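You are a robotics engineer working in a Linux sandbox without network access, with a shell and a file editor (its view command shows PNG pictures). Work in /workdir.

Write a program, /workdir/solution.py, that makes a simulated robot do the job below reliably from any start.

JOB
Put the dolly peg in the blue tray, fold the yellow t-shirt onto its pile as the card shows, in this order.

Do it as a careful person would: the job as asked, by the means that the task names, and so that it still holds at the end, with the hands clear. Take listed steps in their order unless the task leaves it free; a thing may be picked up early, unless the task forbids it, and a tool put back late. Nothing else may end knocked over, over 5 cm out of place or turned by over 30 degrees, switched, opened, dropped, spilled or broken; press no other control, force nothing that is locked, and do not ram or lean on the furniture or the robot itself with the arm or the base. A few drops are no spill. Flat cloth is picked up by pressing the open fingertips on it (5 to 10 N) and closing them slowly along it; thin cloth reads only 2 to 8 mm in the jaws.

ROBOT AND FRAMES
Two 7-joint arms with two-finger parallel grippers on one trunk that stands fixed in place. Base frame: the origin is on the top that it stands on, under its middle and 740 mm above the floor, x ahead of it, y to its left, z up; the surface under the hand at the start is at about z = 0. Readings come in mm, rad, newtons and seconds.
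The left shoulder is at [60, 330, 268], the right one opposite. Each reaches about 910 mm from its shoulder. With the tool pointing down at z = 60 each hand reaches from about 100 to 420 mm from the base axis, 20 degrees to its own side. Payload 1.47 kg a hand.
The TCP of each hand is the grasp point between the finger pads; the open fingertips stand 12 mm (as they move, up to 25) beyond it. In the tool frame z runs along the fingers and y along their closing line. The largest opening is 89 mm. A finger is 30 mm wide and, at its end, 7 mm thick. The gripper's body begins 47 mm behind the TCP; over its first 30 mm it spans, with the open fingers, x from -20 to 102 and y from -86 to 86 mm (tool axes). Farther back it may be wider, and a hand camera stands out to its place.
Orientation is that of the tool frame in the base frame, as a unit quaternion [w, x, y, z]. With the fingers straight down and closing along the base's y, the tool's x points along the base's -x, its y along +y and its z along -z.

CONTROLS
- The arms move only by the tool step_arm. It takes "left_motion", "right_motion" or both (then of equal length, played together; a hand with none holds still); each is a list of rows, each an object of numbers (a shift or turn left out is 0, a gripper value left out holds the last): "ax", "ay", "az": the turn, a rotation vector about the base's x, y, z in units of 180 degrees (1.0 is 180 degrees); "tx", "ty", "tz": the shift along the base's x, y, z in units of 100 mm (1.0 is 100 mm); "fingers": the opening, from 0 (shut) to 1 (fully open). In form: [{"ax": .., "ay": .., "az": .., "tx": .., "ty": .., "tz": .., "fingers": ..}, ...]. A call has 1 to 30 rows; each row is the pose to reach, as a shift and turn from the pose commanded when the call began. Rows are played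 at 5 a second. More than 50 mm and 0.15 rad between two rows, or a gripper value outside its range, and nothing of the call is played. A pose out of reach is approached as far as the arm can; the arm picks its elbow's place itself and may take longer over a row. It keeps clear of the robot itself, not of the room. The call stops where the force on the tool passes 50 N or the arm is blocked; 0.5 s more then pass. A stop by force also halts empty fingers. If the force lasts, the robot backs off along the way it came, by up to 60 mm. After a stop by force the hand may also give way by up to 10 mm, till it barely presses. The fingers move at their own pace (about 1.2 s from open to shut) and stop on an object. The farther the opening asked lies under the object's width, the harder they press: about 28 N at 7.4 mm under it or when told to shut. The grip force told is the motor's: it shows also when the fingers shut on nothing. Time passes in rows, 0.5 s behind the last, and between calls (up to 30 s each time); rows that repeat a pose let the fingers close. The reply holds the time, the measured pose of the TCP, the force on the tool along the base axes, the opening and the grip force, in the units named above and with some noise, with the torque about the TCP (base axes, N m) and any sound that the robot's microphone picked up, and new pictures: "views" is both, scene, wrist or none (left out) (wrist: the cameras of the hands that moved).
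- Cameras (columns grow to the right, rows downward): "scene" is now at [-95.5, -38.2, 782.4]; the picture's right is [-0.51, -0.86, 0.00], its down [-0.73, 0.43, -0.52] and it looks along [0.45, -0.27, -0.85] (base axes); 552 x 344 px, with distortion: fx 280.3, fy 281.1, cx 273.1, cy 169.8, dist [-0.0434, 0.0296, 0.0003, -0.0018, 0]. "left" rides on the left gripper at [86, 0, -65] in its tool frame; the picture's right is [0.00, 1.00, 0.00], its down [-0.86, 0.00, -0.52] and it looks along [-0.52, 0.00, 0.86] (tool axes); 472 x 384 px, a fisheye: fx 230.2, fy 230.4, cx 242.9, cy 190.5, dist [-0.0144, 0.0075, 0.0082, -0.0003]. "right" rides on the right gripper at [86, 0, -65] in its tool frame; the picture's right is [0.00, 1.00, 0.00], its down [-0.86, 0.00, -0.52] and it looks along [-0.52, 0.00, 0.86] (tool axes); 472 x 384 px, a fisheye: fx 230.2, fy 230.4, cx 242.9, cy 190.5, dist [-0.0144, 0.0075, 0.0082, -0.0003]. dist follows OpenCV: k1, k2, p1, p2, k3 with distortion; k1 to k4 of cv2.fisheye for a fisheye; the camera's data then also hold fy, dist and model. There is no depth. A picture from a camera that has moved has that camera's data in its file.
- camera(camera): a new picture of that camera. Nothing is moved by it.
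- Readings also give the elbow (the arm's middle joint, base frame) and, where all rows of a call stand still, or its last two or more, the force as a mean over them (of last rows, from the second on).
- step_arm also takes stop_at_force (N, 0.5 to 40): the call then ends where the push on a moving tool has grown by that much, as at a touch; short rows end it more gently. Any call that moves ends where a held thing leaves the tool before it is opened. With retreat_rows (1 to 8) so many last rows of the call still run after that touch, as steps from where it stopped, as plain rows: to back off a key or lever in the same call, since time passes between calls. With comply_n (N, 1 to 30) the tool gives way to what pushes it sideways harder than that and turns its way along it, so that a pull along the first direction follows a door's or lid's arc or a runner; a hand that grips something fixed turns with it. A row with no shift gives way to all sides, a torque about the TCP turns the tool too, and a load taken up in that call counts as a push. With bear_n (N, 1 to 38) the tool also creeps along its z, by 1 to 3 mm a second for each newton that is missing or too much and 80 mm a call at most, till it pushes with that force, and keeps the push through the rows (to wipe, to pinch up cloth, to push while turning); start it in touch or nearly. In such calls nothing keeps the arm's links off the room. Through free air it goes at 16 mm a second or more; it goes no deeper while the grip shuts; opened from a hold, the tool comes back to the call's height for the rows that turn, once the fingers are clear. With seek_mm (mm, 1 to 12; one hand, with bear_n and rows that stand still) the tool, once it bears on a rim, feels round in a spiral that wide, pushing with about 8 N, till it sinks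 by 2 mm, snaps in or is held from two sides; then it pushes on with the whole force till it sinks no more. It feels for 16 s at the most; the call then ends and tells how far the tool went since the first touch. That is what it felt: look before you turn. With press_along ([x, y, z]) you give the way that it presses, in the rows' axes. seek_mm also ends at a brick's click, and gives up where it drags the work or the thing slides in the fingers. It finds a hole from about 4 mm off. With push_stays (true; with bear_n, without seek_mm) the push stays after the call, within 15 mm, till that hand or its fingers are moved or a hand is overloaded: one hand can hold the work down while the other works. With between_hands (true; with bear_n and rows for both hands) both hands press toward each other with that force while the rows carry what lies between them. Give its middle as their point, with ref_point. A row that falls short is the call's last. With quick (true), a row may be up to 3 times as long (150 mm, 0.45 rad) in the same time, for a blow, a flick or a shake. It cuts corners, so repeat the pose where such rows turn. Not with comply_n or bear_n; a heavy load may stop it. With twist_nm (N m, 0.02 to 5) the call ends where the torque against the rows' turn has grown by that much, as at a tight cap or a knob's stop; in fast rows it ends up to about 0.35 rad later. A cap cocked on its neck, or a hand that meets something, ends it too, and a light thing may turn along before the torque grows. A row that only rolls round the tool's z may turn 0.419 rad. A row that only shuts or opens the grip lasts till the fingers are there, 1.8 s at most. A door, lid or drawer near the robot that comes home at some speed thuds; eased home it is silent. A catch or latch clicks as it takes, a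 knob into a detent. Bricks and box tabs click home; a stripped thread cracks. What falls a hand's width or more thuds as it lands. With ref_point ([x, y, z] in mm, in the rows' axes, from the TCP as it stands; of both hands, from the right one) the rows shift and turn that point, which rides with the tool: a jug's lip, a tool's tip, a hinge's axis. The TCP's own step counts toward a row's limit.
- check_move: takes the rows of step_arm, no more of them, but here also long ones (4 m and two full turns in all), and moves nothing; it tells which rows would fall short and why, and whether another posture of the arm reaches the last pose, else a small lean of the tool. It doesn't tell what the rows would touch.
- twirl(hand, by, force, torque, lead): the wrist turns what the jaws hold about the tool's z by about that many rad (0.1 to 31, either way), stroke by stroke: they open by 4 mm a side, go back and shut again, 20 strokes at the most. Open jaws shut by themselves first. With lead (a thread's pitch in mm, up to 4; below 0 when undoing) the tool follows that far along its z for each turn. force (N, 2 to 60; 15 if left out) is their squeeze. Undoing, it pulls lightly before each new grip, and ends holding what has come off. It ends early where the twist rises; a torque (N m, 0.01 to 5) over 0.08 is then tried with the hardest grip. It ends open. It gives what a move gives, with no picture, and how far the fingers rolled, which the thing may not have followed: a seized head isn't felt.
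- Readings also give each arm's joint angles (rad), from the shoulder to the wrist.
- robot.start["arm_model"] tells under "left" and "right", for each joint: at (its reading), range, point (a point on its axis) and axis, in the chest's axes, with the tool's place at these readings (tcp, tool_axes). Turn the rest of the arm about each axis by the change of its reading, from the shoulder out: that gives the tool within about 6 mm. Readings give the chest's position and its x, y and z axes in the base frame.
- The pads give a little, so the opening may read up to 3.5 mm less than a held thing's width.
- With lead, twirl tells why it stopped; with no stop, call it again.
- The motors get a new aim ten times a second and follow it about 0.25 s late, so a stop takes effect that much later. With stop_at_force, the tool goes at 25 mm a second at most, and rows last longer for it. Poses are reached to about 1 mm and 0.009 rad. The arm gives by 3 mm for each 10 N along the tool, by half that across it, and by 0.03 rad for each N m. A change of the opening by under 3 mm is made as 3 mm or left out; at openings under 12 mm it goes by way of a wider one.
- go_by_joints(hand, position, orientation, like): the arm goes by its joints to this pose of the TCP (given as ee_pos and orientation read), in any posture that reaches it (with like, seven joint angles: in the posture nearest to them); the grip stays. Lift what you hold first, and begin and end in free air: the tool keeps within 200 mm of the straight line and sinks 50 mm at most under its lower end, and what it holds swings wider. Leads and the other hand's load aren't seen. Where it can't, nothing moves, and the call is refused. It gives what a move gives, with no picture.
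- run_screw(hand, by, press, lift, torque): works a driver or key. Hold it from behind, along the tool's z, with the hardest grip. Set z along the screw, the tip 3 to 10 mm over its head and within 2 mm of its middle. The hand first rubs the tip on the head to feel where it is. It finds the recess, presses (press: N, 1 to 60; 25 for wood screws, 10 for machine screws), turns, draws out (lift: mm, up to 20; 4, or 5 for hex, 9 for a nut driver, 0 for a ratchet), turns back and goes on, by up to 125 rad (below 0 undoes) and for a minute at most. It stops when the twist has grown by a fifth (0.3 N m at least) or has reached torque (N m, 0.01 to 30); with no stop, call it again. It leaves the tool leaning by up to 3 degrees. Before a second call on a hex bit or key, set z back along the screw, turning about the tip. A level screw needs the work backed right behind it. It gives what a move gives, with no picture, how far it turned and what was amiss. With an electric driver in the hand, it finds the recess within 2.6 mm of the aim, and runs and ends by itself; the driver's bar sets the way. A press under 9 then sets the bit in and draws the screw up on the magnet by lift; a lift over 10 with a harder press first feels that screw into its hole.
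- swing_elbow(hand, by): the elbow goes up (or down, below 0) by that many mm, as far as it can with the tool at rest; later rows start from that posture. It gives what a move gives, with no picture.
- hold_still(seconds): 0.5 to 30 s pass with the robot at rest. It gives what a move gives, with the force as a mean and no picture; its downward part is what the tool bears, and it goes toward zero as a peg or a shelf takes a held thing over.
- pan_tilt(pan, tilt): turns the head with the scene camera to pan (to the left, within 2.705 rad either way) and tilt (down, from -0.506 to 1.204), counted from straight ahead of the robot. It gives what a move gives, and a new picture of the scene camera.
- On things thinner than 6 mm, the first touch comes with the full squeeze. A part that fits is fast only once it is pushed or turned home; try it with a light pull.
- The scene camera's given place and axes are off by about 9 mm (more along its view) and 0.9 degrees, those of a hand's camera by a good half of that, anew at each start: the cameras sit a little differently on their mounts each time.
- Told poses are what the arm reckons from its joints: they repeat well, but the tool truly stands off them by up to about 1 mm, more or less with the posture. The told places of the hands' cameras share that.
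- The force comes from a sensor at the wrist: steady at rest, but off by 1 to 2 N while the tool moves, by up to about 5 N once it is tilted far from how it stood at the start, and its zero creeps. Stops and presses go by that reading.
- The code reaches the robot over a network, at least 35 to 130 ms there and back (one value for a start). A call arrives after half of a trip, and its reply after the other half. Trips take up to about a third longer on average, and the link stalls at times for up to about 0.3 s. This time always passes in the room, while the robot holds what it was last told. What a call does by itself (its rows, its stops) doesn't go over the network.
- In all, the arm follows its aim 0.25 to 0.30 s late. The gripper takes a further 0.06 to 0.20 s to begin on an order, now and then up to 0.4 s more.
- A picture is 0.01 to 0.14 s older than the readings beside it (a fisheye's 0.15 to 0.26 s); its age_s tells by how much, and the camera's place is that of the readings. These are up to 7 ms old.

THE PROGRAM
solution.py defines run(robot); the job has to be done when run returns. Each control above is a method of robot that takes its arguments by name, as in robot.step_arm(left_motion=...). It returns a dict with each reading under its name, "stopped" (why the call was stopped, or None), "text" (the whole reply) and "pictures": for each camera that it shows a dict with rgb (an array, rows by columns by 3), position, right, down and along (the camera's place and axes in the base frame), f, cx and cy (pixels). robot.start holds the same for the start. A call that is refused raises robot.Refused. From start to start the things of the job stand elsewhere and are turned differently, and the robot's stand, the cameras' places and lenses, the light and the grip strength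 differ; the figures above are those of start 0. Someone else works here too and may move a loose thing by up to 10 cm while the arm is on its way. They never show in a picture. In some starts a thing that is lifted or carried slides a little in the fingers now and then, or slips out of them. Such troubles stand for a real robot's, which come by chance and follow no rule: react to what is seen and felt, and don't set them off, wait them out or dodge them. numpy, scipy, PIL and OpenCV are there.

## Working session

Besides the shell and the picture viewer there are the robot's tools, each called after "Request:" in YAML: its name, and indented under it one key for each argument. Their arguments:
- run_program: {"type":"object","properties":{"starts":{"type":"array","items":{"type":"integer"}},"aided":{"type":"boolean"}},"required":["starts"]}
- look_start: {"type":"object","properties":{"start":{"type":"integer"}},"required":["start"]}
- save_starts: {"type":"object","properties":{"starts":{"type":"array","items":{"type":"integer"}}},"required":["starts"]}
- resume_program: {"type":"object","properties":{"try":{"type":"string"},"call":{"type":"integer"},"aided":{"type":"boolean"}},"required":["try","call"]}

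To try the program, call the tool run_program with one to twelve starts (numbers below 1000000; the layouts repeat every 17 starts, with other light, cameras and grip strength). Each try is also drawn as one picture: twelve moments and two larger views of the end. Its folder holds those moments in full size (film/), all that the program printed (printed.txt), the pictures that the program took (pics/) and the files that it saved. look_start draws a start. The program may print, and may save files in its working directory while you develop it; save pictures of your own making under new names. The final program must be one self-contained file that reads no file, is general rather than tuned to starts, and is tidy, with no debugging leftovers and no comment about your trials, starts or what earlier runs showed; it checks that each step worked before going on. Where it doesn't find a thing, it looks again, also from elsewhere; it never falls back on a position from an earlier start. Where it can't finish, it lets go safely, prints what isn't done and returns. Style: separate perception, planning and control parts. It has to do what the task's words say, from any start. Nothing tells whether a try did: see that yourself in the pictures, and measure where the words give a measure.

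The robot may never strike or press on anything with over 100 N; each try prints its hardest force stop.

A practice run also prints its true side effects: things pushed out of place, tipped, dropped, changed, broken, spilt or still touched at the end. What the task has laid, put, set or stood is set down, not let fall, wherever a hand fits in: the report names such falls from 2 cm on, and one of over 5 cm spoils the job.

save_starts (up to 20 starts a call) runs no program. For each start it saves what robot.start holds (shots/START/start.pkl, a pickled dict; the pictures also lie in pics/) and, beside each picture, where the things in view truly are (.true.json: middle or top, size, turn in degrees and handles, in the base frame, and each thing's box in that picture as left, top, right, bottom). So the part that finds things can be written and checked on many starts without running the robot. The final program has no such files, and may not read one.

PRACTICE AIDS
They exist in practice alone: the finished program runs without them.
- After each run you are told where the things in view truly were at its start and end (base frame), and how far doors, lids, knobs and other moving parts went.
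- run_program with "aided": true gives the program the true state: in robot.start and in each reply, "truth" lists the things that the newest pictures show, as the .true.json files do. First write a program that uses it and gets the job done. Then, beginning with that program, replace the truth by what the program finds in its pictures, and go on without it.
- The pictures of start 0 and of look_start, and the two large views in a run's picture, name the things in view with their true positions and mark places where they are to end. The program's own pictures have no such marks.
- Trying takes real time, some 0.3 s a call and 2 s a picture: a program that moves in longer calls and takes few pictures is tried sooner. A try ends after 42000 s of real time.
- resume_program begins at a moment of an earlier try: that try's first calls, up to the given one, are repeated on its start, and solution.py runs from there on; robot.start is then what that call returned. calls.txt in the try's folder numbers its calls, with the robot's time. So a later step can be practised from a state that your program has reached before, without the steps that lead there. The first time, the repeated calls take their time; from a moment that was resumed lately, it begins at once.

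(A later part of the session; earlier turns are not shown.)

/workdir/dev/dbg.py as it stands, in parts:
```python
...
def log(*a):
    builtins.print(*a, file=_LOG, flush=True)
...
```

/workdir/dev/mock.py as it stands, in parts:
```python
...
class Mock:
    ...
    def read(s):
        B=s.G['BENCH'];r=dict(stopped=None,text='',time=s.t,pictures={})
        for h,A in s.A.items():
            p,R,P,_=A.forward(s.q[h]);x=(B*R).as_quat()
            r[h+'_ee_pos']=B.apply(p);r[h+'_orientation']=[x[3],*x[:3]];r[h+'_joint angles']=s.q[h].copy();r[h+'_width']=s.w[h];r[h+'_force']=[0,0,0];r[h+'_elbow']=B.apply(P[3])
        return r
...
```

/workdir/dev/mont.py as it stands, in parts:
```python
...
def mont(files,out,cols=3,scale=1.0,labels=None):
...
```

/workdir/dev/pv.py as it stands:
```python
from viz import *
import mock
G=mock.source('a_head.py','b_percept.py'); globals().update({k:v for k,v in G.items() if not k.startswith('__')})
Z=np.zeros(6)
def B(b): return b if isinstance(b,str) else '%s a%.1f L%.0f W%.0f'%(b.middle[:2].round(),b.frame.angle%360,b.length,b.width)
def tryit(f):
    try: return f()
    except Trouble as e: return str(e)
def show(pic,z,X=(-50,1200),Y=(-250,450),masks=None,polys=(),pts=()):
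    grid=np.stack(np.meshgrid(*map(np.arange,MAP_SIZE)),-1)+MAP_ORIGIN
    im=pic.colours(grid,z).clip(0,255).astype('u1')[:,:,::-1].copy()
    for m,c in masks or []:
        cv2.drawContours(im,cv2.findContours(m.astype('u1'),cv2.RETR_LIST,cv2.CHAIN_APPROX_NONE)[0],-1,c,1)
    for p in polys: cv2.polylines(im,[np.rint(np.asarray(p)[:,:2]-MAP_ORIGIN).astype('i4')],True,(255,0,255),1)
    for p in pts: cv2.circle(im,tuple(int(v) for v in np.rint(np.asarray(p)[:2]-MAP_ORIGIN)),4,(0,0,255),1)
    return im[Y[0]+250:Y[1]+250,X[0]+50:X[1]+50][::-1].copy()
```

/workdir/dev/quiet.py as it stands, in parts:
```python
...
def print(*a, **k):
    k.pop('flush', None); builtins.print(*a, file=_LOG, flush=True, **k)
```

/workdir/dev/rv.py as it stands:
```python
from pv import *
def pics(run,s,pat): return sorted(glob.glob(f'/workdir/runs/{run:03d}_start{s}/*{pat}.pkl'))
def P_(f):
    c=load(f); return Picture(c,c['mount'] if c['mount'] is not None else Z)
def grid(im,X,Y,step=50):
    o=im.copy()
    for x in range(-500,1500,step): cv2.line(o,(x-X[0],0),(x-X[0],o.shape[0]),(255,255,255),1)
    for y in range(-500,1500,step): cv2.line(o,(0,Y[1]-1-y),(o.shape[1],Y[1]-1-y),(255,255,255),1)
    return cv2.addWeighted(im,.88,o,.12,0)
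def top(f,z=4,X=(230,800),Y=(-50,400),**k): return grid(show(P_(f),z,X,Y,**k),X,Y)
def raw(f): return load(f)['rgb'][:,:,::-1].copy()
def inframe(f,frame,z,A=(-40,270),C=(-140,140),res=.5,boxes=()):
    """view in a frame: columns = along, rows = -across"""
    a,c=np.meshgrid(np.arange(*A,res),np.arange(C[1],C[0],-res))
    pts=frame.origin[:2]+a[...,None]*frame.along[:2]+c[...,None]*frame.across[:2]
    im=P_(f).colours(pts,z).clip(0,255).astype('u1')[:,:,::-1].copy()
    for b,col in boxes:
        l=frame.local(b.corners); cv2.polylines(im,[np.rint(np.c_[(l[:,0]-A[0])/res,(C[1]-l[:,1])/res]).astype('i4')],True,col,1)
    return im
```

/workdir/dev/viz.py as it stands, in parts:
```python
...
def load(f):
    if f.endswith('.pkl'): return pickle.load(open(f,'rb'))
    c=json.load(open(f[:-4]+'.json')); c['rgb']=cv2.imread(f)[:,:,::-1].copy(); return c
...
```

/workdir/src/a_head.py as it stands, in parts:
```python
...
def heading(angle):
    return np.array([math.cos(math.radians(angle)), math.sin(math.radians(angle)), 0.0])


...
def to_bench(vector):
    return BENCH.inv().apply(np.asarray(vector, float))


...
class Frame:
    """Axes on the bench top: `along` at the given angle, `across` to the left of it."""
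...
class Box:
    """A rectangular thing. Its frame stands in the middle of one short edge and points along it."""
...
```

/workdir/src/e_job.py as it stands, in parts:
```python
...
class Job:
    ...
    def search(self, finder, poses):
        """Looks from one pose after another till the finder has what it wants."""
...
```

Request:
run_program:
  starts: [0,1,2,3,4,5,6,7,8,13]
  aided: true

```text
start 0: the program ran to its end; ended at 214 s after 145 calls; force stops 0; side effects: none; picture: runs/012_start0/film.png
truly, at the start (base frame, mm): dolly peg middle [642.0, -356.0, 8.0], turned -111.0 degrees; dolly tray top [206.0, 18.0, 4.0], turned 109.0 degrees; yellow t-shirt middle [377.0, -259.0, 2.0], its own corners (two of the hem, then the upper outer ends) [[659.0, -213.0, 2.0], [424.0, 22.0, 2.0], [118.0, -162.0, 3.0], [475.0, -519.0, 3.0]], the middle of its top edge [234.0, -402.0, 2.0], 100% lying open; folding card middle [363.0, -704.0, 133.0], turned 128.0 degrees; blue tray middle [206.0, 18.0, 15.0], turned 109.0 degrees; folded yellow t-shirt middle [725.0, -537.0, 31.0], turned 108.0 degrees; folded yellow t-shirt middle [733.0, -542.0, 10.0], turned 106.0 degrees
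truly, at the end (base frame, mm): dolly peg middle [204.0, 16.0, 12.0], turned -161.0 degrees; dolly tray top [206.0, 18.0, 4.0], turned 109.0 degrees; yellow t-shirt middle [760.0, -550.0, 52.0], its own corners (two of the hem, then the upper outer ends) [[705.0, -658.0, 18.0], [614.0, -568.0, 57.0], [799.0, -604.0, 53.0], [715.0, -506.0, 63.0]], the middle of its top edge [652.0, -592.0, 49.0], 26% lying open; folded yellow t-shirt middle [725.0, -537.0, 31.0], turned 108.0 degrees; folded yellow t-shirt middle [733.0, -542.0, 10.0], turned 106.0 degrees; folding card middle [363.0, -704.0, 133.0], turned 128.0 degrees; blue tray middle [206.0, 18.0, 15.0], turned 109.0 degrees

start 1: the program ran to its end; ended at 49 s after 36 calls; force stops 1, the hardest at 50 N; side effects: dolly peg is still touched; picture: runs/012_start1/film.png
truly, at the start (base frame, mm): dolly peg middle [668.0, -346.0, 8.0], turned 178.0 degrees; dolly tray top [348.0, -30.0, 4.0], turned 130.0 degrees; yellow t-shirt middle [413.0, -294.0, 2.0], its own corners (two of the hem, then the upper outer ends) [[694.0, -248.0, 2.0], [459.0, -13.0, 2.0], [153.0, -197.0, 3.0], [510.0, -554.0, 3.0]], the middle of its top edge [269.0, -438.0, 2.0], 100% lying open; blue tray middle [348.0, -30.0, 15.0], turned 130.0 degrees; folding card middle [314.0, -692.0, 133.0], turned 138.0 degrees
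truly, at the end (base frame, mm): dolly peg middle [315.0, 12.0, 12.0], turned -151.0 degrees; dolly tray top [317.0, 11.0, 4.0], turned 119.0 degrees; yellow t-shirt middle [413.0, -294.0, 2.0], its own corners (two of the hem, then the upper outer ends) [[694.0, -248.0, 2.0], [459.0, -13.0, 2.0], [153.0, -197.0, 3.0], [510.0, -554.0, 3.0]], the middle of its top edge [269.0, -438.0, 2.0], 100% lying open; blue tray middle [317.0, 11.0, 15.0], turned 119.0 degrees
Not done: a move was stopped (stopped in row 6 (right hand): the force on the tool passed its limit at 50 N (the readings are from after the stop); the commanded pose is now the measured one)

start 2: the program ran to its end; ended at 132 s after 80 calls; force stops 0; side effects: none; picture: runs/012_start2/film.png
truly, at the start (base frame, mm): dolly peg middle [711.0, -318.0, 8.0], turned -131.0 degrees; dolly tray top [211.0, -72.0, 4.0], turned 130.0 degrees; yellow t-shirt middle [413.0, -294.0, 2.0], its own corners (two of the hem, then the upper outer ends) [[694.0, -248.0, 2.0], [459.0, -13.0, 2.0], [153.0, -197.0, 3.0], [510.0, -554.0, 3.0]], the middle of its top edge [269.0, -438.0, 2.0], 100% lying open; folding card middle [452.0, -780.0, 133.0], turned 129.0 degrees; blue tray middle [211.0, -72.0, 15.0], turned 130.0 degrees; folded yellow t-shirt middle [687.0, -603.0, 31.0], turned 130.0 degrees; folded yellow t-shirt middle [687.0, -601.0, 10.0], turned 127.0 degrees
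truly, at the end (base frame, mm): dolly peg middle [210.0, -75.0, 12.0], turned -141.0 degrees; dolly tray top [211.0, -72.0, 4.0], turned 130.0 degrees; yellow t-shirt middle [488.0, -286.0, 7.0], its own corners (two of the hem, then the upper outer ends) [[333.0, -129.0, 4.0], [476.0, -72.0, 2.0], [698.0, -275.0, 1.0], [546.0, -346.0, 11.0]], the middle of its top edge [548.0, -478.0, 8.0], 74% lying open; folded yellow t-shirt middle [687.0, -603.0, 31.0], turned 130.0 degrees; folded yellow t-shirt middle [687.0, -601.0, 10.0], turned 127.0 degrees
Not done: a move was refused (it found no way there; nothing moved)

start 3: the program ran to its end; ended at 228 s after 146 calls; force stops 0; side effects: none; picture: runs/012_start3/film.png
truly, at the start (base frame, mm): dolly peg middle [622.0, -398.0, 8.0], turned -128.0 degrees; dolly tray top [297.0, 28.0, 4.0], turned 142.0 degrees; yellow t-shirt middle [413.0, -294.0, 2.0], its own corners (two of the hem, then the upper outer ends) [[694.0, -248.0, 2.0], [459.0, -13.0, 2.0], [153.0, -197.0, 3.0], [510.0, -554.0, 3.0]], the middle of its top edge [269.0, -438.0, 2.0], 100% lying open; blue tray middle [297.0, 28.0, 15.0], turned 142.0 degrees; folded yellow t-shirt middle [735.0, -554.0, 31.0], turned 130.0 degrees; folding card middle [478.0, -796.0, 133.0], turned 123.0 degrees; folded yellow t-shirt middle [735.0, -552.0, 10.0], turned 127.0 degrees
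truly, at the end (base frame, mm): dolly peg middle [297.0, 25.0, 12.0], turned -128.0 degrees; dolly tray top [297.0, 28.0, 4.0], turned 142.0 degrees; yellow t-shirt middle [757.0, -551.0, 57.0], its own corners (two of the hem, then the upper outer ends) [[748.0, -690.0, 46.0], [628.0, -610.0, 57.0], [793.0, -590.0, 59.0], [697.0, -523.0, 65.0]], the middle of its top edge [658.0, -613.0, 52.0], 27% lying open; folded yellow t-shirt middle [735.0, -554.0, 31.0], turned 130.0 degrees; folded yellow t-shirt middle [735.0, -552.0, 10.0], turned 127.0 degrees; blue tray middle [297.0, 28.0, 15.0], turned 142.0 degrees; folding card middle [478.0, -796.0, 133.0], turned 123.0 degrees

start 4: the program ran to its end; ended at 217 s after 145 calls; force stops 0; side effects: none; picture: runs/012_start4/film.png
truly, at the start (base frame, mm): dolly peg middle [665.0, -393.0, 8.0], turned -126.0 degrees; dolly tray top [212.0, -28.0, 4.0], turned 141.0 degrees; yellow t-shirt middle [413.0, -294.0, 2.0], its own corners (two of the hem, then the upper outer ends) [[694.0, -248.0, 2.0], [459.0, -13.0, 2.0], [153.0, -197.0, 3.0], [510.0, -554.0, 3.0]], the middle of its top edge [269.0, -438.0, 2.0], 100% lying open; folding card middle [465.0, -758.0, 133.0], turned 134.0 degrees; blue tray middle [212.0, -28.0, 15.0], turned 141.0 degrees
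truly, at the end (base frame, mm): dolly peg middle [211.0, -30.0, 12.0], turned -129.0 degrees; dolly tray top [212.0, -28.0, 4.0], turned 141.0 degrees; yellow t-shirt middle [813.0, -516.0, 59.0], its own corners (two of the hem, then the upper outer ends) [[811.0, -645.0, 41.0], [714.0, -603.0, 40.0], [844.0, -561.0, 70.0], [754.0, -498.0, 58.0]], the middle of its top edge [762.0, -612.0, 53.0], 24% lying open; folded yellow t-shirt middle [797.0, -512.0, 31.0], turned 135.0 degrees; folded yellow t-shirt middle [800.0, -513.0, 10.0], turned 133.0 degrees; folding card middle [465.0, -758.0, 133.0], turned 134.0 degrees; blue tray middle [212.0, -28.0, 15.0], turned 141.0 degrees

start 5: the program ran to its end; ended at 51 s after 35 calls; force stops 0; side effects: none; picture: runs/012_start5/film.png
truly, at the start (base frame, mm): dolly peg middle [650.0, -437.0, 8.0], turned -120.0 degrees; dolly tray top [205.0, -67.0, 4.0], turned 133.0 degrees; yellow t-shirt middle [413.0, -294.0, 2.0], its own corners (two of the hem, then the upper outer ends) [[694.0, -248.0, 2.0], [459.0, -13.0, 2.0], [153.0, -197.0, 3.0], [510.0, -554.0, 3.0]], the middle of its top edge [269.0, -438.0, 2.0], 100% lying open; folding card middle [341.0, -692.0, 133.0], turned 134.0 degrees; blue tray middle [205.0, -67.0, 15.0], turned 133.0 degrees
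truly, at the end (base frame, mm): dolly peg middle [650.0, -437.0, 8.0], turned -120.0 degrees; dolly tray top [205.0, -67.0, 4.0], turned 133.0 degrees; yellow t-shirt middle [413.0, -294.0, 2.0], its own corners (two of the hem, then the upper outer ends) [[694.0, -248.0, 2.0], [459.0, -13.0, 2.0], [153.0, -197.0, 3.0], [510.0, -554.0, 3.0]], the middle of its top edge [269.0, -438.0, 2.0], 100% lying open; blue tray middle [205.0, -67.0, 15.0], turned 133.0 degrees
Not done: a move was stopped (stopped (right hand): the arm was blocked (hand on the robot's body); the commanded pose is now the measured one)

start 6: the program ran to its end; ended at 212 s after 146 calls; force stops 0; side effects: none; picture: runs/012_start6/film.png
truly, at the start (base frame, mm): dolly peg middle [729.0, -387.0, 8.0], turned -127.0 degrees; dolly tray top [202.0, -37.0, 4.0], turned 167.0 degrees; yellow t-shirt middle [413.0, -294.0, 2.0], its own corners (two of the hem, then the upper outer ends) [[694.0, -248.0, 2.0], [459.0, -13.0, 2.0], [153.0, -197.0, 3.0], [510.0, -554.0, 3.0]], the middle of its top edge [269.0, -438.0, 2.0], 100% lying open; folding card middle [468.0, -789.0, 133.0], turned 139.0 degrees; blue tray middle [202.0, -37.0, 15.0], turned 167.0 degrees; folded yellow t-shirt middle [752.0, -619.0, 31.0], turned 163.0 degrees; folded yellow t-shirt middle [753.0, -616.0, 10.0], turned 160.0 degrees
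truly, at the end (base frame, mm): dolly peg middle [202.0, -39.0, 12.0], turned -105.0 degrees; dolly tray top [202.0, -37.0, 4.0], turned 167.0 degrees; yellow t-shirt middle [773.0, -591.0, 58.0], its own corners (two of the hem, then the upper outer ends) [[781.0, -696.0, 66.0], [689.0, -726.0, 49.0], [825.0, -595.0, 62.0], [718.0, -610.0, 59.0]], the middle of its top edge [751.0, -696.0, 79.0], 24% lying open; folded yellow t-shirt middle [752.0, -619.0, 31.0], turned 163.0 degrees; folded yellow t-shirt middle [753.0, -616.0, 10.0], turned 160.0 degrees; folding card middle [468.0, -789.0, 133.0], turned 139.0 degrees

start 7: the program ran to its end; ended at 218 s after 141 calls; force stops 0; side effects: none; picture: runs/012_start7/film.png
truly, at the start (base frame, mm): dolly peg middle [662.0, -327.0, 8.0], turned -173.0 degrees; dolly tray top [266.0, 59.0, 4.0], turned 153.0 degrees; yellow t-shirt middle [377.0, -259.0, 2.0], its own corners (two of the hem, then the upper outer ends) [[659.0, -213.0, 2.0], [424.0, 23.0, 2.0], [118.0, -162.0, 3.0], [475.0, -519.0, 3.0]], the middle of its top edge [234.0, -402.0, 2.0], 100% lying open; blue tray middle [266.0, 59.0, 15.0], turned 153.0 degrees; folding card middle [360.0, -714.0, 133.0], turned 143.0 degrees; folded yellow t-shirt middle [746.0, -534.0, 31.0], turned 161.0 degrees; folded yellow t-shirt middle [748.0, -531.0, 10.0], turned 159.0 degrees
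truly, at the end (base frame, mm): dolly peg middle [265.0, 56.0, 12.0], turned -118.0 degrees; dolly tray top [266.0, 59.0, 4.0], turned 153.0 degrees; yellow t-shirt middle [757.0, -525.0, 58.0], its own corners (two of the hem, then the upper outer ends) [[820.0, -642.0, 53.0], [685.0, -651.0, 55.0], [801.0, -542.0, 72.0], [686.0, -523.0, 69.0]], the middle of its top edge [717.0, -635.0, 49.0], 27% lying open; folded yellow t-shirt middle [746.0, -534.0, 31.0], turned 161.0 degrees; folded yellow t-shirt middle [748.0, -531.0, 10.0], turned 159.0 degrees; blue tray middle [266.0, 59.0, 15.0], turned 153.0 degrees; folding card middle [360.0, -714.0, 133.0], turned 143.0 degrees

start 8: the program ran to its end; ended at 244 s after 168 calls; force stops 0; side effects: none; picture: runs/012_start8/film.png
truly, at the start (base frame, mm): dolly peg middle [634.0, -295.0, 8.0], turned 58.0 degrees; dolly tray top [236.0, -4.0, 4.0], turned 171.0 degrees; yellow t-shirt middle [377.0, -259.0, 2.0], its own corners (two of the hem, then the upper outer ends) [[659.0, -213.0, 2.0], [424.0, 22.0, 2.0], [118.0, -162.0, 3.0], [475.0, -519.0, 3.0]], the middle of its top edge [234.0, -402.0, 2.0], 100% lying open; folding card middle [358.0, -735.0, 133.0], turned 129.0 degrees; blue tray middle [236.0, -4.0, 15.0], turned 171.0 degrees; folded yellow t-shirt middle [682.0, -572.0, 31.0], turned 137.0 degrees; folded yellow t-shirt middle [685.0, -573.0, 10.0], turned 134.0 degrees
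truly, at the end (base frame, mm): dolly peg middle [237.0, -5.0, 12.0], turned 80.0 degrees; dolly tray top [236.0, -4.0, 4.0], turned 171.0 degrees; yellow t-shirt middle [703.0, -573.0, 59.0], its own corners (two of the hem, then the upper outer ends) [[686.0, -702.0, 52.0], [588.0, -591.0, 44.0], [759.0, -604.0, 58.0], [642.0, -566.0, 75.0]], the middle of its top edge [632.0, -659.0, 58.0], 25% lying open; folded yellow t-shirt middle [682.0, -572.0, 31.0], turned 137.0 degrees; folded yellow t-shirt middle [685.0, -573.0, 10.0], turned 134.0 degrees; folding card middle [358.0, -735.0, 133.0], turned 129.0 degrees; blue tray middle [236.0, -4.0, 15.0], turned 171.0 degrees

start 13: the program ran to its end; ended at 215 s after 145 calls; force stops 0; side effects: none; picture: runs/012_start13/film.png
truly, at the start (base frame, mm): dolly peg middle [600.0, -334.0, 8.0], turned -145.0 degrees; dolly tray top [236.0, 24.0, 4.0], turned 117.0 degrees; yellow t-shirt middle [377.0, -259.0, 2.0], its own corners (two of the hem, then the upper outer ends) [[659.0, -213.0, 2.0], [424.0, 22.0, 2.0], [118.0, -162.0, 3.0], [475.0, -519.0, 3.0]], the middle of its top edge [234.0, -402.0, 2.0], 100% lying open; folding card middle [370.0, -722.0, 133.0], turned 133.0 degrees; blue tray middle [236.0, 24.0, 15.0], turned 117.0 degrees; folded yellow t-shirt middle [708.0, -550.0, 31.0], turned 103.0 degrees; folded yellow t-shirt middle [715.0, -554.0, 10.0], turned 100.0 degrees
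truly, at the end (base frame, mm): dolly peg middle [235.0, 22.0, 12.0], turned -153.0 degrees; dolly tray top [236.0, 24.0, 4.0], turned 117.0 degrees; yellow t-shirt middle [730.0, -545.0, 57.0], its own corners (two of the hem, then the upper outer ends) [[609.0, -625.0, 50.0], [587.0, -535.0, 54.0], [753.0, -596.0, 63.0], [717.0, -474.0, 64.0]], the middle of its top edge [626.0, -542.0, 54.0], 26% lying open; folded yellow t-shirt middle [708.0, -550.0, 31.0], turned 103.0 degrees; folded yellow t-shirt middle [715.0, -554.0, 10.0], turned 100.0 degrees; folding card middle [370.0, -722.0, 133.0], turned 133.0 degrees; blue tray middle [236.0, 24.0, 15.0], turned 117.0 degrees
```

```bash
cd /workdir/dev; cat > sm.py <<'E'
"""one-line summaries of a run"""
import sys,re,glob
r=int(sys.argv[1])
for d in sorted(glob.glob(f'/workdir/runs/{r:03d}_start*'),key=lambda d:int(d.split('start')[-1])):
    try: L=open(d+'/log.txt').read().split('\n')
    except: continue
    print(d.split('_')[-1],L[0][8:] if L[0].startswith('variant') else '')
    out=[];prev=0;mx=0
    for i,l in enumerate(L):
        m=re.search(r'real=(\d+)',l)
        if m: mx=max(mx,int(m[1])-prev);prev=int(m[1])
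        if l.startswith('== ') and l.split()[1] in('turn_over','fold_side','fold_hem','stack'): out.append('|'+l.split()[1][-4:])
        if l.startswith('  bear') and not L[i+1].startswith('  bear'):
            w=re.findall(r' w([\d.]+)',l); out.append('p'+'/'.join(x for x in w if float(x)<13))
        if 'HELD' in l: out.append('H'+'/'.join(re.findall(r': ([\d.]+)',l)))
        if re.match(r'\s+find_(half_)?folded',l): out.append(re.sub(r' mid \[.*?\]| top\d+|Box|Half|F','',l.split('->')[-1].strip()))
        if 'FAILED' in l: out.append(l.strip()[:70])
    tops=re.findall(r'top ([\d.]+)\n','\n'.join(L)+'\n')
    print('   ',' '.join(out),'top',tops[-1:] ,'real',prev,'max',mx)
E
python3 sm.py 12; cat > t.py <<'E'
from rv import *
r=12
ss=(0,3,4,6,7,8,13)
def fin(r,s):
    f=pics(r,s,'_stack')[-1]; c=load(f)
    p=max([t for t in c['truth'] if 'folded' in t['name']],key=lambda t:t['centre'][2]); a=p['yaw']+135
    fr=Frame(to_bench(p['centre'])-114.5*heading(a),a)
    return inframe(f,fr,52,A=(-45,285),C=(-140,140),res=.85,boxes=[(Box(fr,229,189),(255,255,255))])
ims=[fin(r,s) for s in ss]
mont(ims,'m1.png',4,1,labels=ss)
E
python3 t.py
```

```text
start0 0 {}
    |over p4.0/3.6 H4.0/3.6 |side ((264,83 a-16.3) corner [ -6. 246.] tip [328. 350.]) p2.0/2.8 H2.0/2.4 |_hem ((296,183 a-16.1) L439 W182) p4.4/4.8 H4.0/4.8 |tack ((391,141 a-15.8) L233 W201) p6.8 H6.4 top ['88.0'] real 3472 max 262
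start1 1 {'aa': 22, 'ag': 30, 'ca': 9, 'cg': 30, 'pitch': 20}
     top [] real 199 max 19
start2 2 {'aa': 15, 'ag': 40, 'ab': -3, 'ca': 22, 'cg': 30, 'roll': 145}
    |over p3.3/4.3 p3.3/4.0 H3.3/4.0 |side ((292,70 a-14.9) corner [268. 335.] tip [314. 331.]) top ['38.0'] real 2149 max 303
start3 3 {'aa': 28, 'ag': 40, 'ca': 15, 'cg': 42, 'ch': 52}
    |over p3.2/4.1 H3.2/4.1 |side ((270,74 a-15.2) corner [ -8. 244.] tip [324. 350.]) p2.4/1.6 H2.4/1.6 |_hem ((300,176 a-15.1) L438 W184) p5.1/6.5 H5.1/5.7 |tack ((389,138 a-15.4) L236 W205) p6.5 H4.9 top ['90.0'] real 3454 max 274
start4 4 {'ch': 52, 'ct': 25, 'drag': 150}
    |over p5.1/3.2 H5.1/3.2 |side ((266,75 a-15.1) corner [ -3. 246.] tip [330. 348.]) p3.5/2.9 H2.4/2.4 |_hem ((296,174 a-15.1) L438 W178) p4.0/4.0 H4.0/4.0 |tack ((393,128 a-13.4) L232 W201) p5.6 H5.1 top ['91.0'] real 3381 max 288
start5 5 {'aa': 22, 'ag': 30, 'ca': 15, 'cg': 42, 'cs': 28, 'pitch': 40}
    find_peg FAILED NotSeen('the dolly peg is not in view') top [] real 186 max 18
start6 6 {'ab': 4, 'ct': 0, 'gd': 44}
    |over p4.1/3.3 H3.7/3.3 |side ((269,72 a-14.8) corner [ -6. 237.] tip [321. 346.]) p3.3/1.9 H3.0/1.9 |_hem ((298,171 a-14.5) L438 W183) p5.2/4.1 H5.2/3.7 |tack ((395,127 a-13.2) L232 W204) p8.5 H8.1 top ['98.0'] real 3454 max 160
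start7 7 {'aa': 15, 'ag': 40, 'parts': (0.5, 0), 'ci': 22}
    |over p3.9/3.9 H3.9/3.9 |side ((265,78 a-15.6) corner [ -5. 250.] tip [330. 349.]) p2.5/2.5 H2.5/2.5 |_hem ((296,178 a-15.4) L439 W180) p6.4/4.5 H5.9/4.5 |tack ((393,141 a-14.0) L232 W203) p6.4 H4.8 top ['87.0'] real 3456 max 289
start8 8 {'aa': 28, 'ag': 40, 'ca': 9, 'cg': 30, 'ci': 22, 'gd': 26}
    |over p3.6/4.0 H3.6/4.0 |side ((263,78 a-15.7) corner [ -8. 241.] tip [323. 351.]) p4.0/2.5 H2.5/2.5 |_hem ((292,178 a-15.5) L439 W180) p6.8/3.2 p6.8/4.3 H6.8/4.3 |tack ((388,126 a-12.6) L233 W201) p6.8 H6.5 top ['95.0'] real 3780 max 323
start13 13 {'aa': 22, 'ag': 54, 'ca': 18, 'cg': 48, 'ch': 52, 'roll': 195}
    |over p3.9/3.9 H4.3/3.9 |side ((259,77 a-15.1) corner [ -9. 231.] tip [321. 344.]) p2.7/2.3 H2.3/2.0 |_hem ((289,176 a-14.7) L437 W182) p6.6/4.7 H6.6/4.7 |tack ((402,132 a-16.2) L238 W200) p7.0 H6.6 top ['88.0'] real 3633 max 290
```

View /workdir/dev/m1.png

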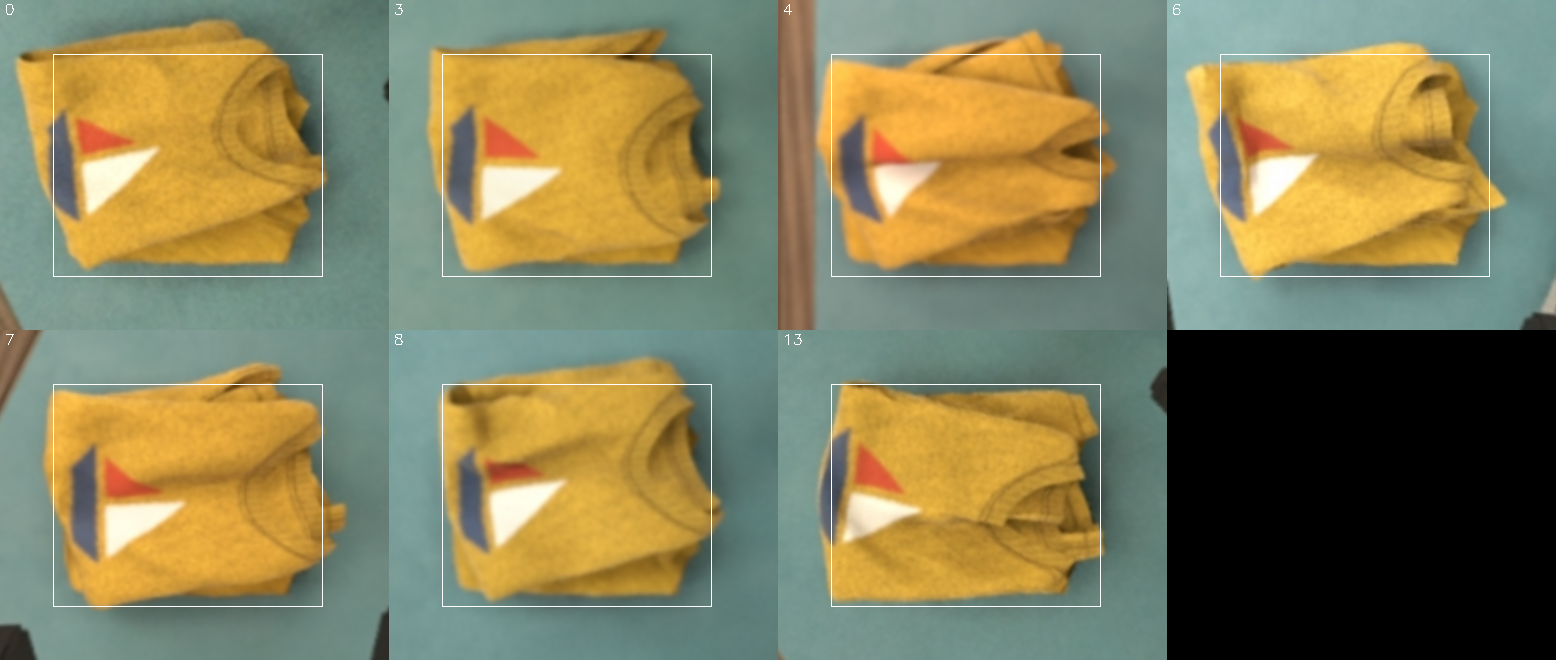

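```bash
cd /workdir/dev; cat > t.py <<'E'
from rv import *
r=12
ss=(0,3,4,6,7,8,13)
fr=Frame(np.array([297.,176,0]),-15)
ims=[inframe(pics(r,s,'_stack')[0],fr,12,A=(70,370),C=(-135,120),res=.77) for s in ss]+[inframe(pics(r,0,'_fold_hem')[0],fr,8,A=(-20,470),C=(-200,200),res=1.26)]
mont(ims,'m1.png',4,1,labels=ss+('0B',))
fs=pics(r,3,'_stack_right')[1:7]+pics(r,6,'_stack_right')[1:7]+pics(r,4,'_stack_right')[1:7]
mont([raw(f)[:330,40:440] for f in fs],'m2.png',6,0.72,labels=[f.split('/')[-1] for f in fs])
E
python3 t.py; for s in 3 6 4; do echo $s; grep -A60 "HELD stack" ../runs/012_start$s/log.txt | grep -vE "pic|jump" | sed 's/real=.*| r/r/' | cut -c1-120 | uniq; done
```

```text
3
    HELD stack {'right': 4.9}
  step #130 t=209.0 r [641  68 173] F[-1  0  0] w4.9 q7=2.31 eY-121
      truth [[606, 18, 2], [637, 64, 2], [610, 21, 100], [629, 118, 70], [570, 86, 2]] top 196.0
  step #132 t=211.1 r [810  22 131] F[-1 -1  0] w4.9 q7=2.20 eY-103
      truth [[663, -26, 4], [686, 86, 9], [754, -16, 70], [773, 77, 37], [676, 66, 13]] top 160.0
  step #134 t=213.5 r [842   9 268] F[ 0  0 -1] w4.9 q7=1.46 eY-81
  step #135 t=215.8 r [902 -11 275] F[ 0  0 -1] w4.9 q7=0.70 eY-62
      truth [[973, -44, 85], [908, -23, 49], [947, -33, 201], [870, -22, 160], [922, -17, 80]] top 300.0
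  step #137 t=217.5 r [906  32 225] F[ 0  0 -1] w4.9 q7=0.77 eY-46
      truth [[988, -9, 38], [890, -18, 5], [955, 6, 152], [870, 11, 111], [917, -4, 31]] top 249.0
  step #139 t=219.9 r [922 218  64] F[ 0 -1  0] w4.9 q7=1.02 eY-3
      truth [[1017, 41, 48], [876, 12, 57], [977, 144, 59], [863, 122, 64], [899, 32, 51]] top 115.0
  step #141 t=222.7 r [925 233 146] F[0 0 0] w29.7 q7=1.01 eY-6
      truth [[1017, 41, 46], [875, 13, 57], [978, 144, 59], [863, 123, 65], [899, 32, 52]] top 90.0
  step #144 t=226.8 r [874 108 277] F[0 0 0] w88.8 q7=0.00 eY-134
      truth [[1017, 41, 46], [875, 13, 57], [978, 144, 59], [863, 123, 65], [899, 32, 52]] top 90.0
    find_printed -> Box(F(926,249 a-91.5) mid [923. 128.] L242 W196 top49) [909.2 206.9   0. ]
6
    HELD stack {'right': 8.1}
  step #130 t=192.1 r [646  69 174] F[ 0  1 -1] w7.8 q7=2.22 eY-119
      truth [[622, 26, 3], [635, 74, 2], [631, 13, 123], [646, 110, 78], [600, 57, 9]] top 202.0
  step #132 t=194.9 r [814  29 128] F[ 0  1 -1] w7.8 q7=2.12 eY-102
      truth [[713, 4, 9], [717, 72, 3], [785, -24, 80], [806, 69, 32], [711, 36, 8]] top 160.0
  step #134 t=197.9 r [892   8 265] F[ 0  0 -1] w7.0 q7=1.16 eY-69
  step #135 t=201.2 r [1039  -30  271] F[ 0 -1 -1] w7.0 q7=0.13 eY-76
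      truth [[1122, -22, 113], [1047, -13, 39], [1096, -1, 232], [1034, -42, 164], [1104, -52, 115]] top 311.0
  step #137 t=202.7 r [1015   10  219] F[-1 -2  0] w7.0 q7=0.19 eY-60
      truth [[1093, 14, 58], [1035, -27, 2], [1071, 39, 177], [1006, -11, 114], [1078, -20, 62]] top 256.0
  step #139 t=205.3 r [928 174  63] F[ 0 -2  2] w7.0 q7=0.34 eY-10
      truth [[1043, 60, 69], [1001, -26, 50], [1004, 163, 59], [940, 77, 60], [1019, 39, 84]] top 107.0
  step #141 t=207.7 r [919 186 141] F[ 0 -1 -1] w30.0 q7=0.32 eY-11
      truth [[1044, 60, 66], [1001, -26, 49], [1004, 163, 62], [939, 76, 59], [1023, 39, 79]] top 98.0
  step #144 t=211.1 r [929  77 277] F[ 0 -1  0] w88.8 q7=-0.01 eY-127
      truth [[1044, 60, 66], [1001, -26, 49], [1004, 163, 62], [939, 76, 59], [1023, 39, 79]] top 98.0
    find_printed -> Box(F(907,200 a-57.5) mid [974.  95.] L249 W190 top47) [922.5 169.8   0. ]
4
    HELD stack {'right': 5.1}
  step #129 t=199.7 r [644  69 174] F[ 0  0 -1] w4.8 q7=2.24 eY-120
      truth [[602, 12, 2], [647, 88, 2], [608, 4, 108], [620, 118, 69], [583, 62, 2]] top 199.0
  step #131 t=201.4 r [765  39 130] F[0 0 0] w4.8 q7=2.10 eY-89
      truth [[624, -4, 3], [684, 71, 1], [710, -20, 71], [726, 94, 34], [631, 60, 2]] top 159.0
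  step #133 t=203.8 r [822  48 265] F[0 0 0] w4.8 q7=1.42 eY-69
  step #134 t=206.0 r [928  63 270] F[ 0  0 -1] w4.5 q7=0.71 eY-43
      truth [[1010, 42, 80], [938, 83, 26], [995, 28, 188], [902, 53, 147], [972, 46, 78]] top 294.0
  step #136 t=207.5 r [929 107 220] F[ 0  0 -1] w4.5 q7=0.80 eY-28
      truth [[1013, 70, 34], [947, 87, 23], [996, 64, 141], [897, 86, 101], [982, 62, 36]] top 245.0
  step #138 t=209.7 r [925 292  65] F[0 0 0] w4.5 q7=1.04 eY12
      truth [[1030, 118, 42], [931, 78, 42], [991, 199, 72], [886, 182, 59], [972, 106, 55]] top 107.0
  step #140 t=212.2 r [924 308 145] F[0 0 0] w30.4 q7=1.03 eY11
      truth [[1030, 117, 41], [931, 78, 40], [993, 200, 70], [885, 181, 58], [972, 106, 53]] top 91.0
  step #143 t=215.9 r [887 179 277] F[0 0 0] w88.3 q7=0.01 eY-105
      truth [[1030, 117, 41], [931, 78, 40], [993, 200, 70], [885, 181, 58], [972, 106, 53]] top 91.0
    find_printed -> Box(F(925,321 a-85.3) mid [935. 198.] L246 W191 top48) [915.9 279.2   0. ]
```

View /workdir/dev/m1.png

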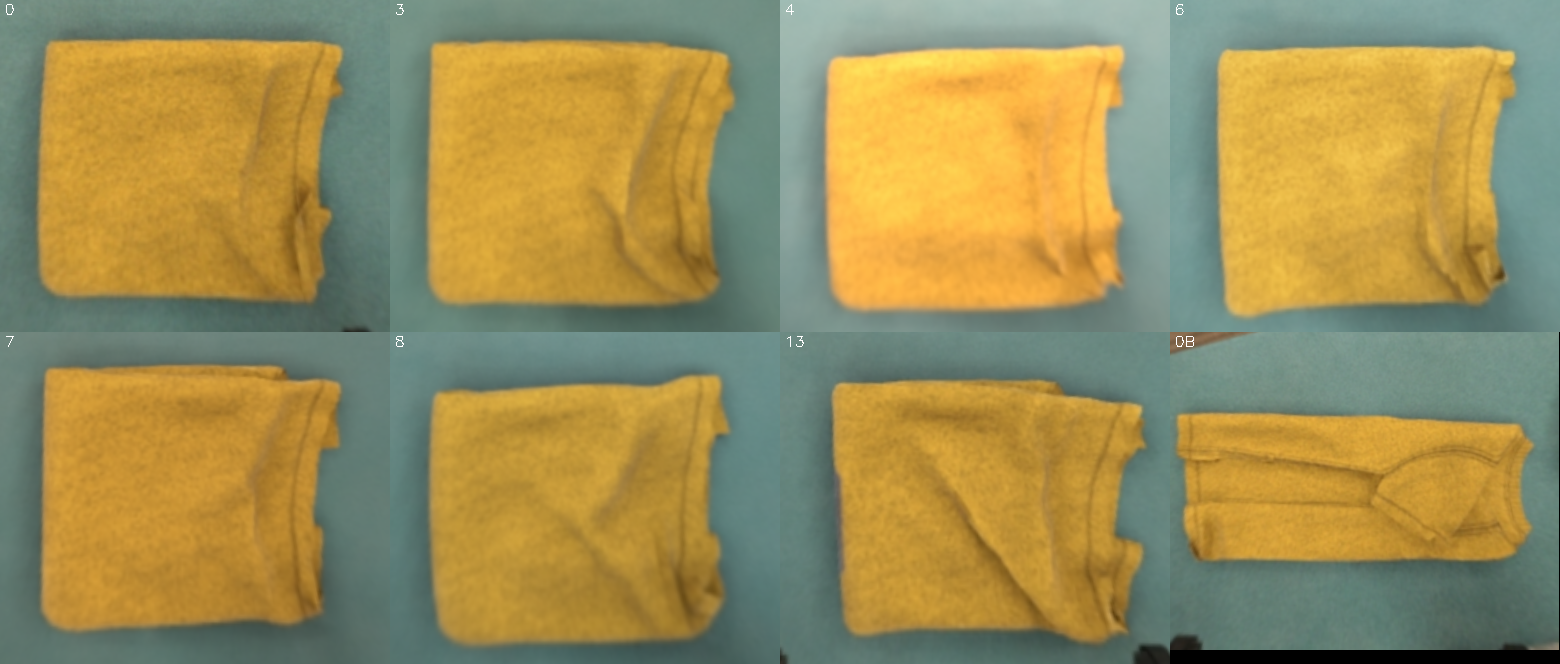

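View /workdir/dev/m2.png

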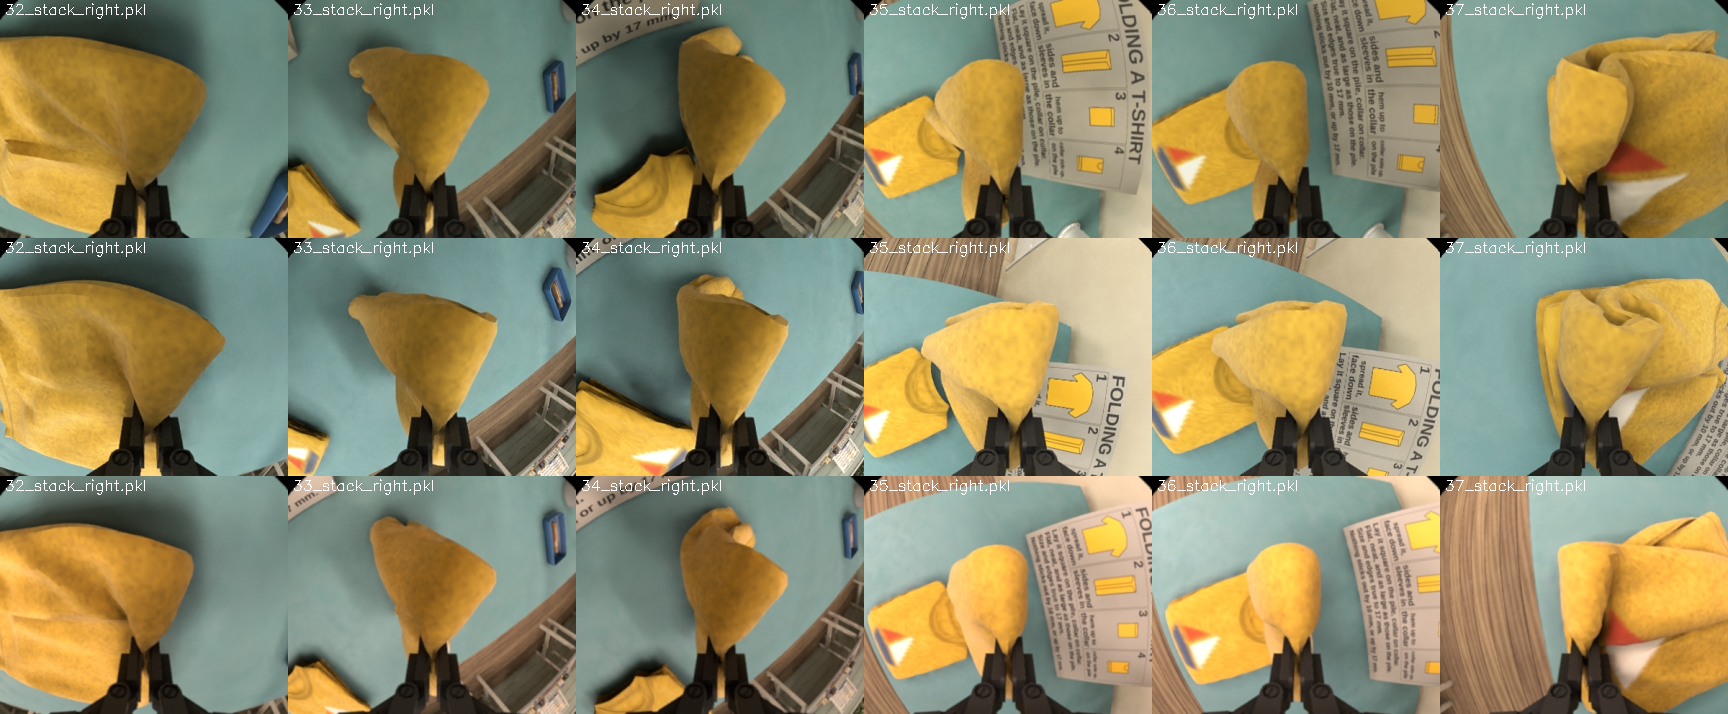

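```bash
cd /workdir/dev; for s in 1 5; do echo $s; grep -A60 "== stow_peg" ../runs/012_start$s/log.txt | grep -vE "pic" | sed 's/real=.*| r/r/' | cut -c1-150; done;  grep -A40 "== turn_over" ../runs/012_start2/log.txt | grep -vE "pic|truth" | sed 's/q7=[^|]*//g; s/real=[0-9]*//' | cut -c1-150 | head -32; cat > t.py <<'E'
from rv import *
r=12
fs=pics(r,1,'_stow_peg')+pics(r,5,'_stow_peg')
mont([raw(f) for f in fs],'m1.png',5,0.65,labels=[f[-24:] for f in fs])
E
python3 t.py
```

```text
1
== stow_peg
  jump #17 t=25.5 r [477 164 320] F[-1  0  0] w88.8 q7=-0.51 eY-207
    find_tray -> Box(F(258,148 a85.0) mid [265. 223.] L150 W104 top30)
  jump #20 t=28.4 r [476 164 320] F[0 0 0] w88.8 q7=-0.51 eY-207
    find_peg -> Box(F(679,195 a41.6) mid [717. 229.] L102 W24 top16)
  jump #23 t=31.5 r [717 229 123] F[0 0 0] w88.8 q7=0.03 eY-56
    find_peg -> Box(F(676,191 a41.7) mid [715. 226.] L105 W18 top16)
  step #26 t=35.1 r [716 227   3] F[ 0 -1  0] w48.8 q7=0.03 eY-33
  step #27 t=36.8 r [715 227   3] F[ 0 -1  0] w15.6 q7=0.04 eY-32
  step #28 t=37.9 r [715 226  45] F[0 0 0] w15.6 q7=0.03 eY-42
  step #29 t=40.2 r [451 224  48] F[0 0 0] w15.6 q7=0.04 eY-98
  step #30 t=42.4 r [264 203 110] F[-1  0  0] w15.6 q7=0.07 eY-172
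    find_tray -> Box(F(193,154 a74.1) mid [214. 229.] L155 W103 top30)
  step #33 t=45.3 r [209 209 110] F[ 0 -1  0] w15.6 q7=0.41 eY-163
    find_tray -> Box(F(196,154 a74.8) mid [216. 229.] L155 W104 top30)
  step #36 t=48.7 r [215 234  20] F[-1 -2  4] w0.0 q7=0.53 eY-80
     > stops so far: 1, the hardest at 50 N
     > stopped in row 6 (right hand): the force on the tool passed its limit at 50 N (the readings are from after the stop); the commanded pose is now
5
== stow_peg
  jump #17 t=26.4 r [476 164 320] F[0 0 0] w88.9 q7=-0.51 eY-208
    find_tray -> Box(F(189,20 a86.8) mid [193.  98.] L156 W113 top30)
  jump #20 t=29.4 r [475 164 320] F[0 0 0] w88.9 q7=-0.51 eY-208
    find_peg -> Box(F(784,103 a106.6) mid [770. 152.] L102 W26 top16)
  jump #23 t=32.6 r [770 152 123] F[0 0 0] w88.9 q7=-1.25 eY-83
    find_peg -> Box(F(571,-122 a172.1) mid [ 521. -115.] L100 W17 top16)
  jump #26 t=36.8 r [ 521 -115  129] F[0 0 0] w88.9 q7=0.44 eY-202
    find_peg -> Box(F(248,-30 a65.4) mid [271.  19.] L108 W18 top16)
  jump #29 t=40.5 r [270  19 131] F[0 0 0] w88.9 q7=0.45 eY-211
    find_peg -> Box(F(-59,-240 a51.3) mid [ -26. -200.] L104 W28 top16)
  jump #32 t=45.7 r [ -27 -200  126] F[0 0 0] w88.9 q7=2.25 eY-197
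    find_peg FAILED NotSeen('the dolly peg is not in view')
  jump #35 t=50.6 r [155 130 269] F[0 0 0] w88.9 q7=1.61 eY-188
     > the right wrist leant on something, up to 26 N
     > stops so far: 1
     > stopped (right hand): the arm was blocked (hand on the robot's body); the commanded pose is now the measured one
== turn_over
  jump #49 t=66.2  l [200 480 250] F[0 0 0] w88.8 | r [476 164 320] F[0 0 0] w88.8 
    find_shirt -> F(500,317 a-89.8) {'length': 448, 'width': 333, 'shoulder': 424}
    plan_workspace -> F(313,176 a-15.0)
  jump #52 t=69.0  l [200 480 250] F[0 0 0] w88.8 | r [594 -89 116] F[0 1 0] w88.8 
  jump #53 t=72.0  l [612 303 120] F[0 0 1] w88.8 | r [593 -89 116] F[0 0 0] w88.8 
  step #54 t=74.6  l [612 302  10] F[1 0 0] w39.9 | r [594 -89   9] F[0 0 0] w29.7 
  bear #55 t=76.0  l [614 301   7] F[-1  1  6] w40.3 | r [595 -88   5] F[0 0 7] w29.7 
  bear #56 t=77.1  l [614 300   8] F[-1  1  8] w28.1 | r [595 -88   5] F[0 0 7] w20.1 
  bear #57 t=82.7  l [615 299   8] F[ 0 -2  8] w14.5 | r [596 -87   5] F[1 1 8] w11.2 
  bear #58 t=88.3  l [615 299   7] F[-3 -1  9] w3.3 | r [596 -87   5] F[2 2 8] w4.3 
  step #59 t=89.2  l [609 305  22] F[-1 -1  0] w2.6 | r [591 -90  26] F[2 2 0] w4.0 
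  step #60 t=90.1  l [613 302  34] F[-1 -1  0] w2.6 | r [593 -90  30] F[1 1 0] w4.0 
  step #61 t=91.0  l [612 303  13] F[ 0 -1  1] w2.6 | r [593 -89  11] F[2 1 0] w4.0 
  step #62 t=92.4  l [612 303  13] F[1 0 1] w39.9 | r [593 -89  11] F[1 0 0] w4.0 
  step #63 t=94.2  l [613 299  14] F[1 0 0] w50.2 | r [593 -89  11] F[1 0 0] w4.0 
  bear #64 t=95.6  l [615 298   8] F[0 0 6] w50.5 | r [593 -89  11] F[1 0 0] w4.0 
  bear #65 t=96.8  l [616 296   9] F[-1 -1  6] w36.0 | r [593 -89  11] F[1 0 0] w4.0 
  bear #66 t=98.0  l [616 295   9] F[-2 -1  7] w20.5 | r [593 -89  11] F[1 1 0] w4.0 
  bear #67 t=103.8  l [616 296   8] F[-2 -1  8] w3.3 | r [593 -89  11] F[2 1 0] w4.0 
  step #68 t=104.6  l [609 300  23] F[-1 -1  0] w3.3 | r [594 -88  29] F[2 1 0] w4.0 
    HELD turn_over {'left': 3.3, 'right': 4.0}
  step #69 t=107.2  l [483 385 272] F[0 0 0] w2.6 | r [647  53 270] F[0 0 0] w4.0 
  step #70 t=110.6  l [407 471 333] F[ 1 -1  0] w3.3 | r [776 357 341] F[-2  0 -2] w4.0 
  step #71 t=113.6  l [360 294 140] F[ 1 -1  0] w2.6 | r [730 191 139] F[0 1 0] w3.6 
  step #72 t=115.6  l [309 105  10] F[1 0 0] w2.6 | r [677 -11  12] F[0 1 0] w3.6 
  step #73 t=118.8  l [309 104  90] F[0 0 0] w30.0 | r [675 -19  90] F[0 0 0] w29.7 
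  jump #74 t=122.7  l [200 480 250] F[0 0 0] w30.0 | r [675 -19  90] F[0 0 0] w29.7 
== fold_side Box(F(313,176 a-15.0) mid [529. 118.] L448 W185 top6)
  jump #75 t=126.0  l [200 480 250] F[0 0 0] w30.0 | r [561 235 290] F[0 0 0] w29.7 
  step #76 t=127.6  l [200 480 250] F[0 0 0] w30.0 | r [561 235 290] F[0 0 0] w88.4 
    find_half_folded -> Half(F(292,70 a-14.9) corner [268. 335.] tip [314. 331.])
```

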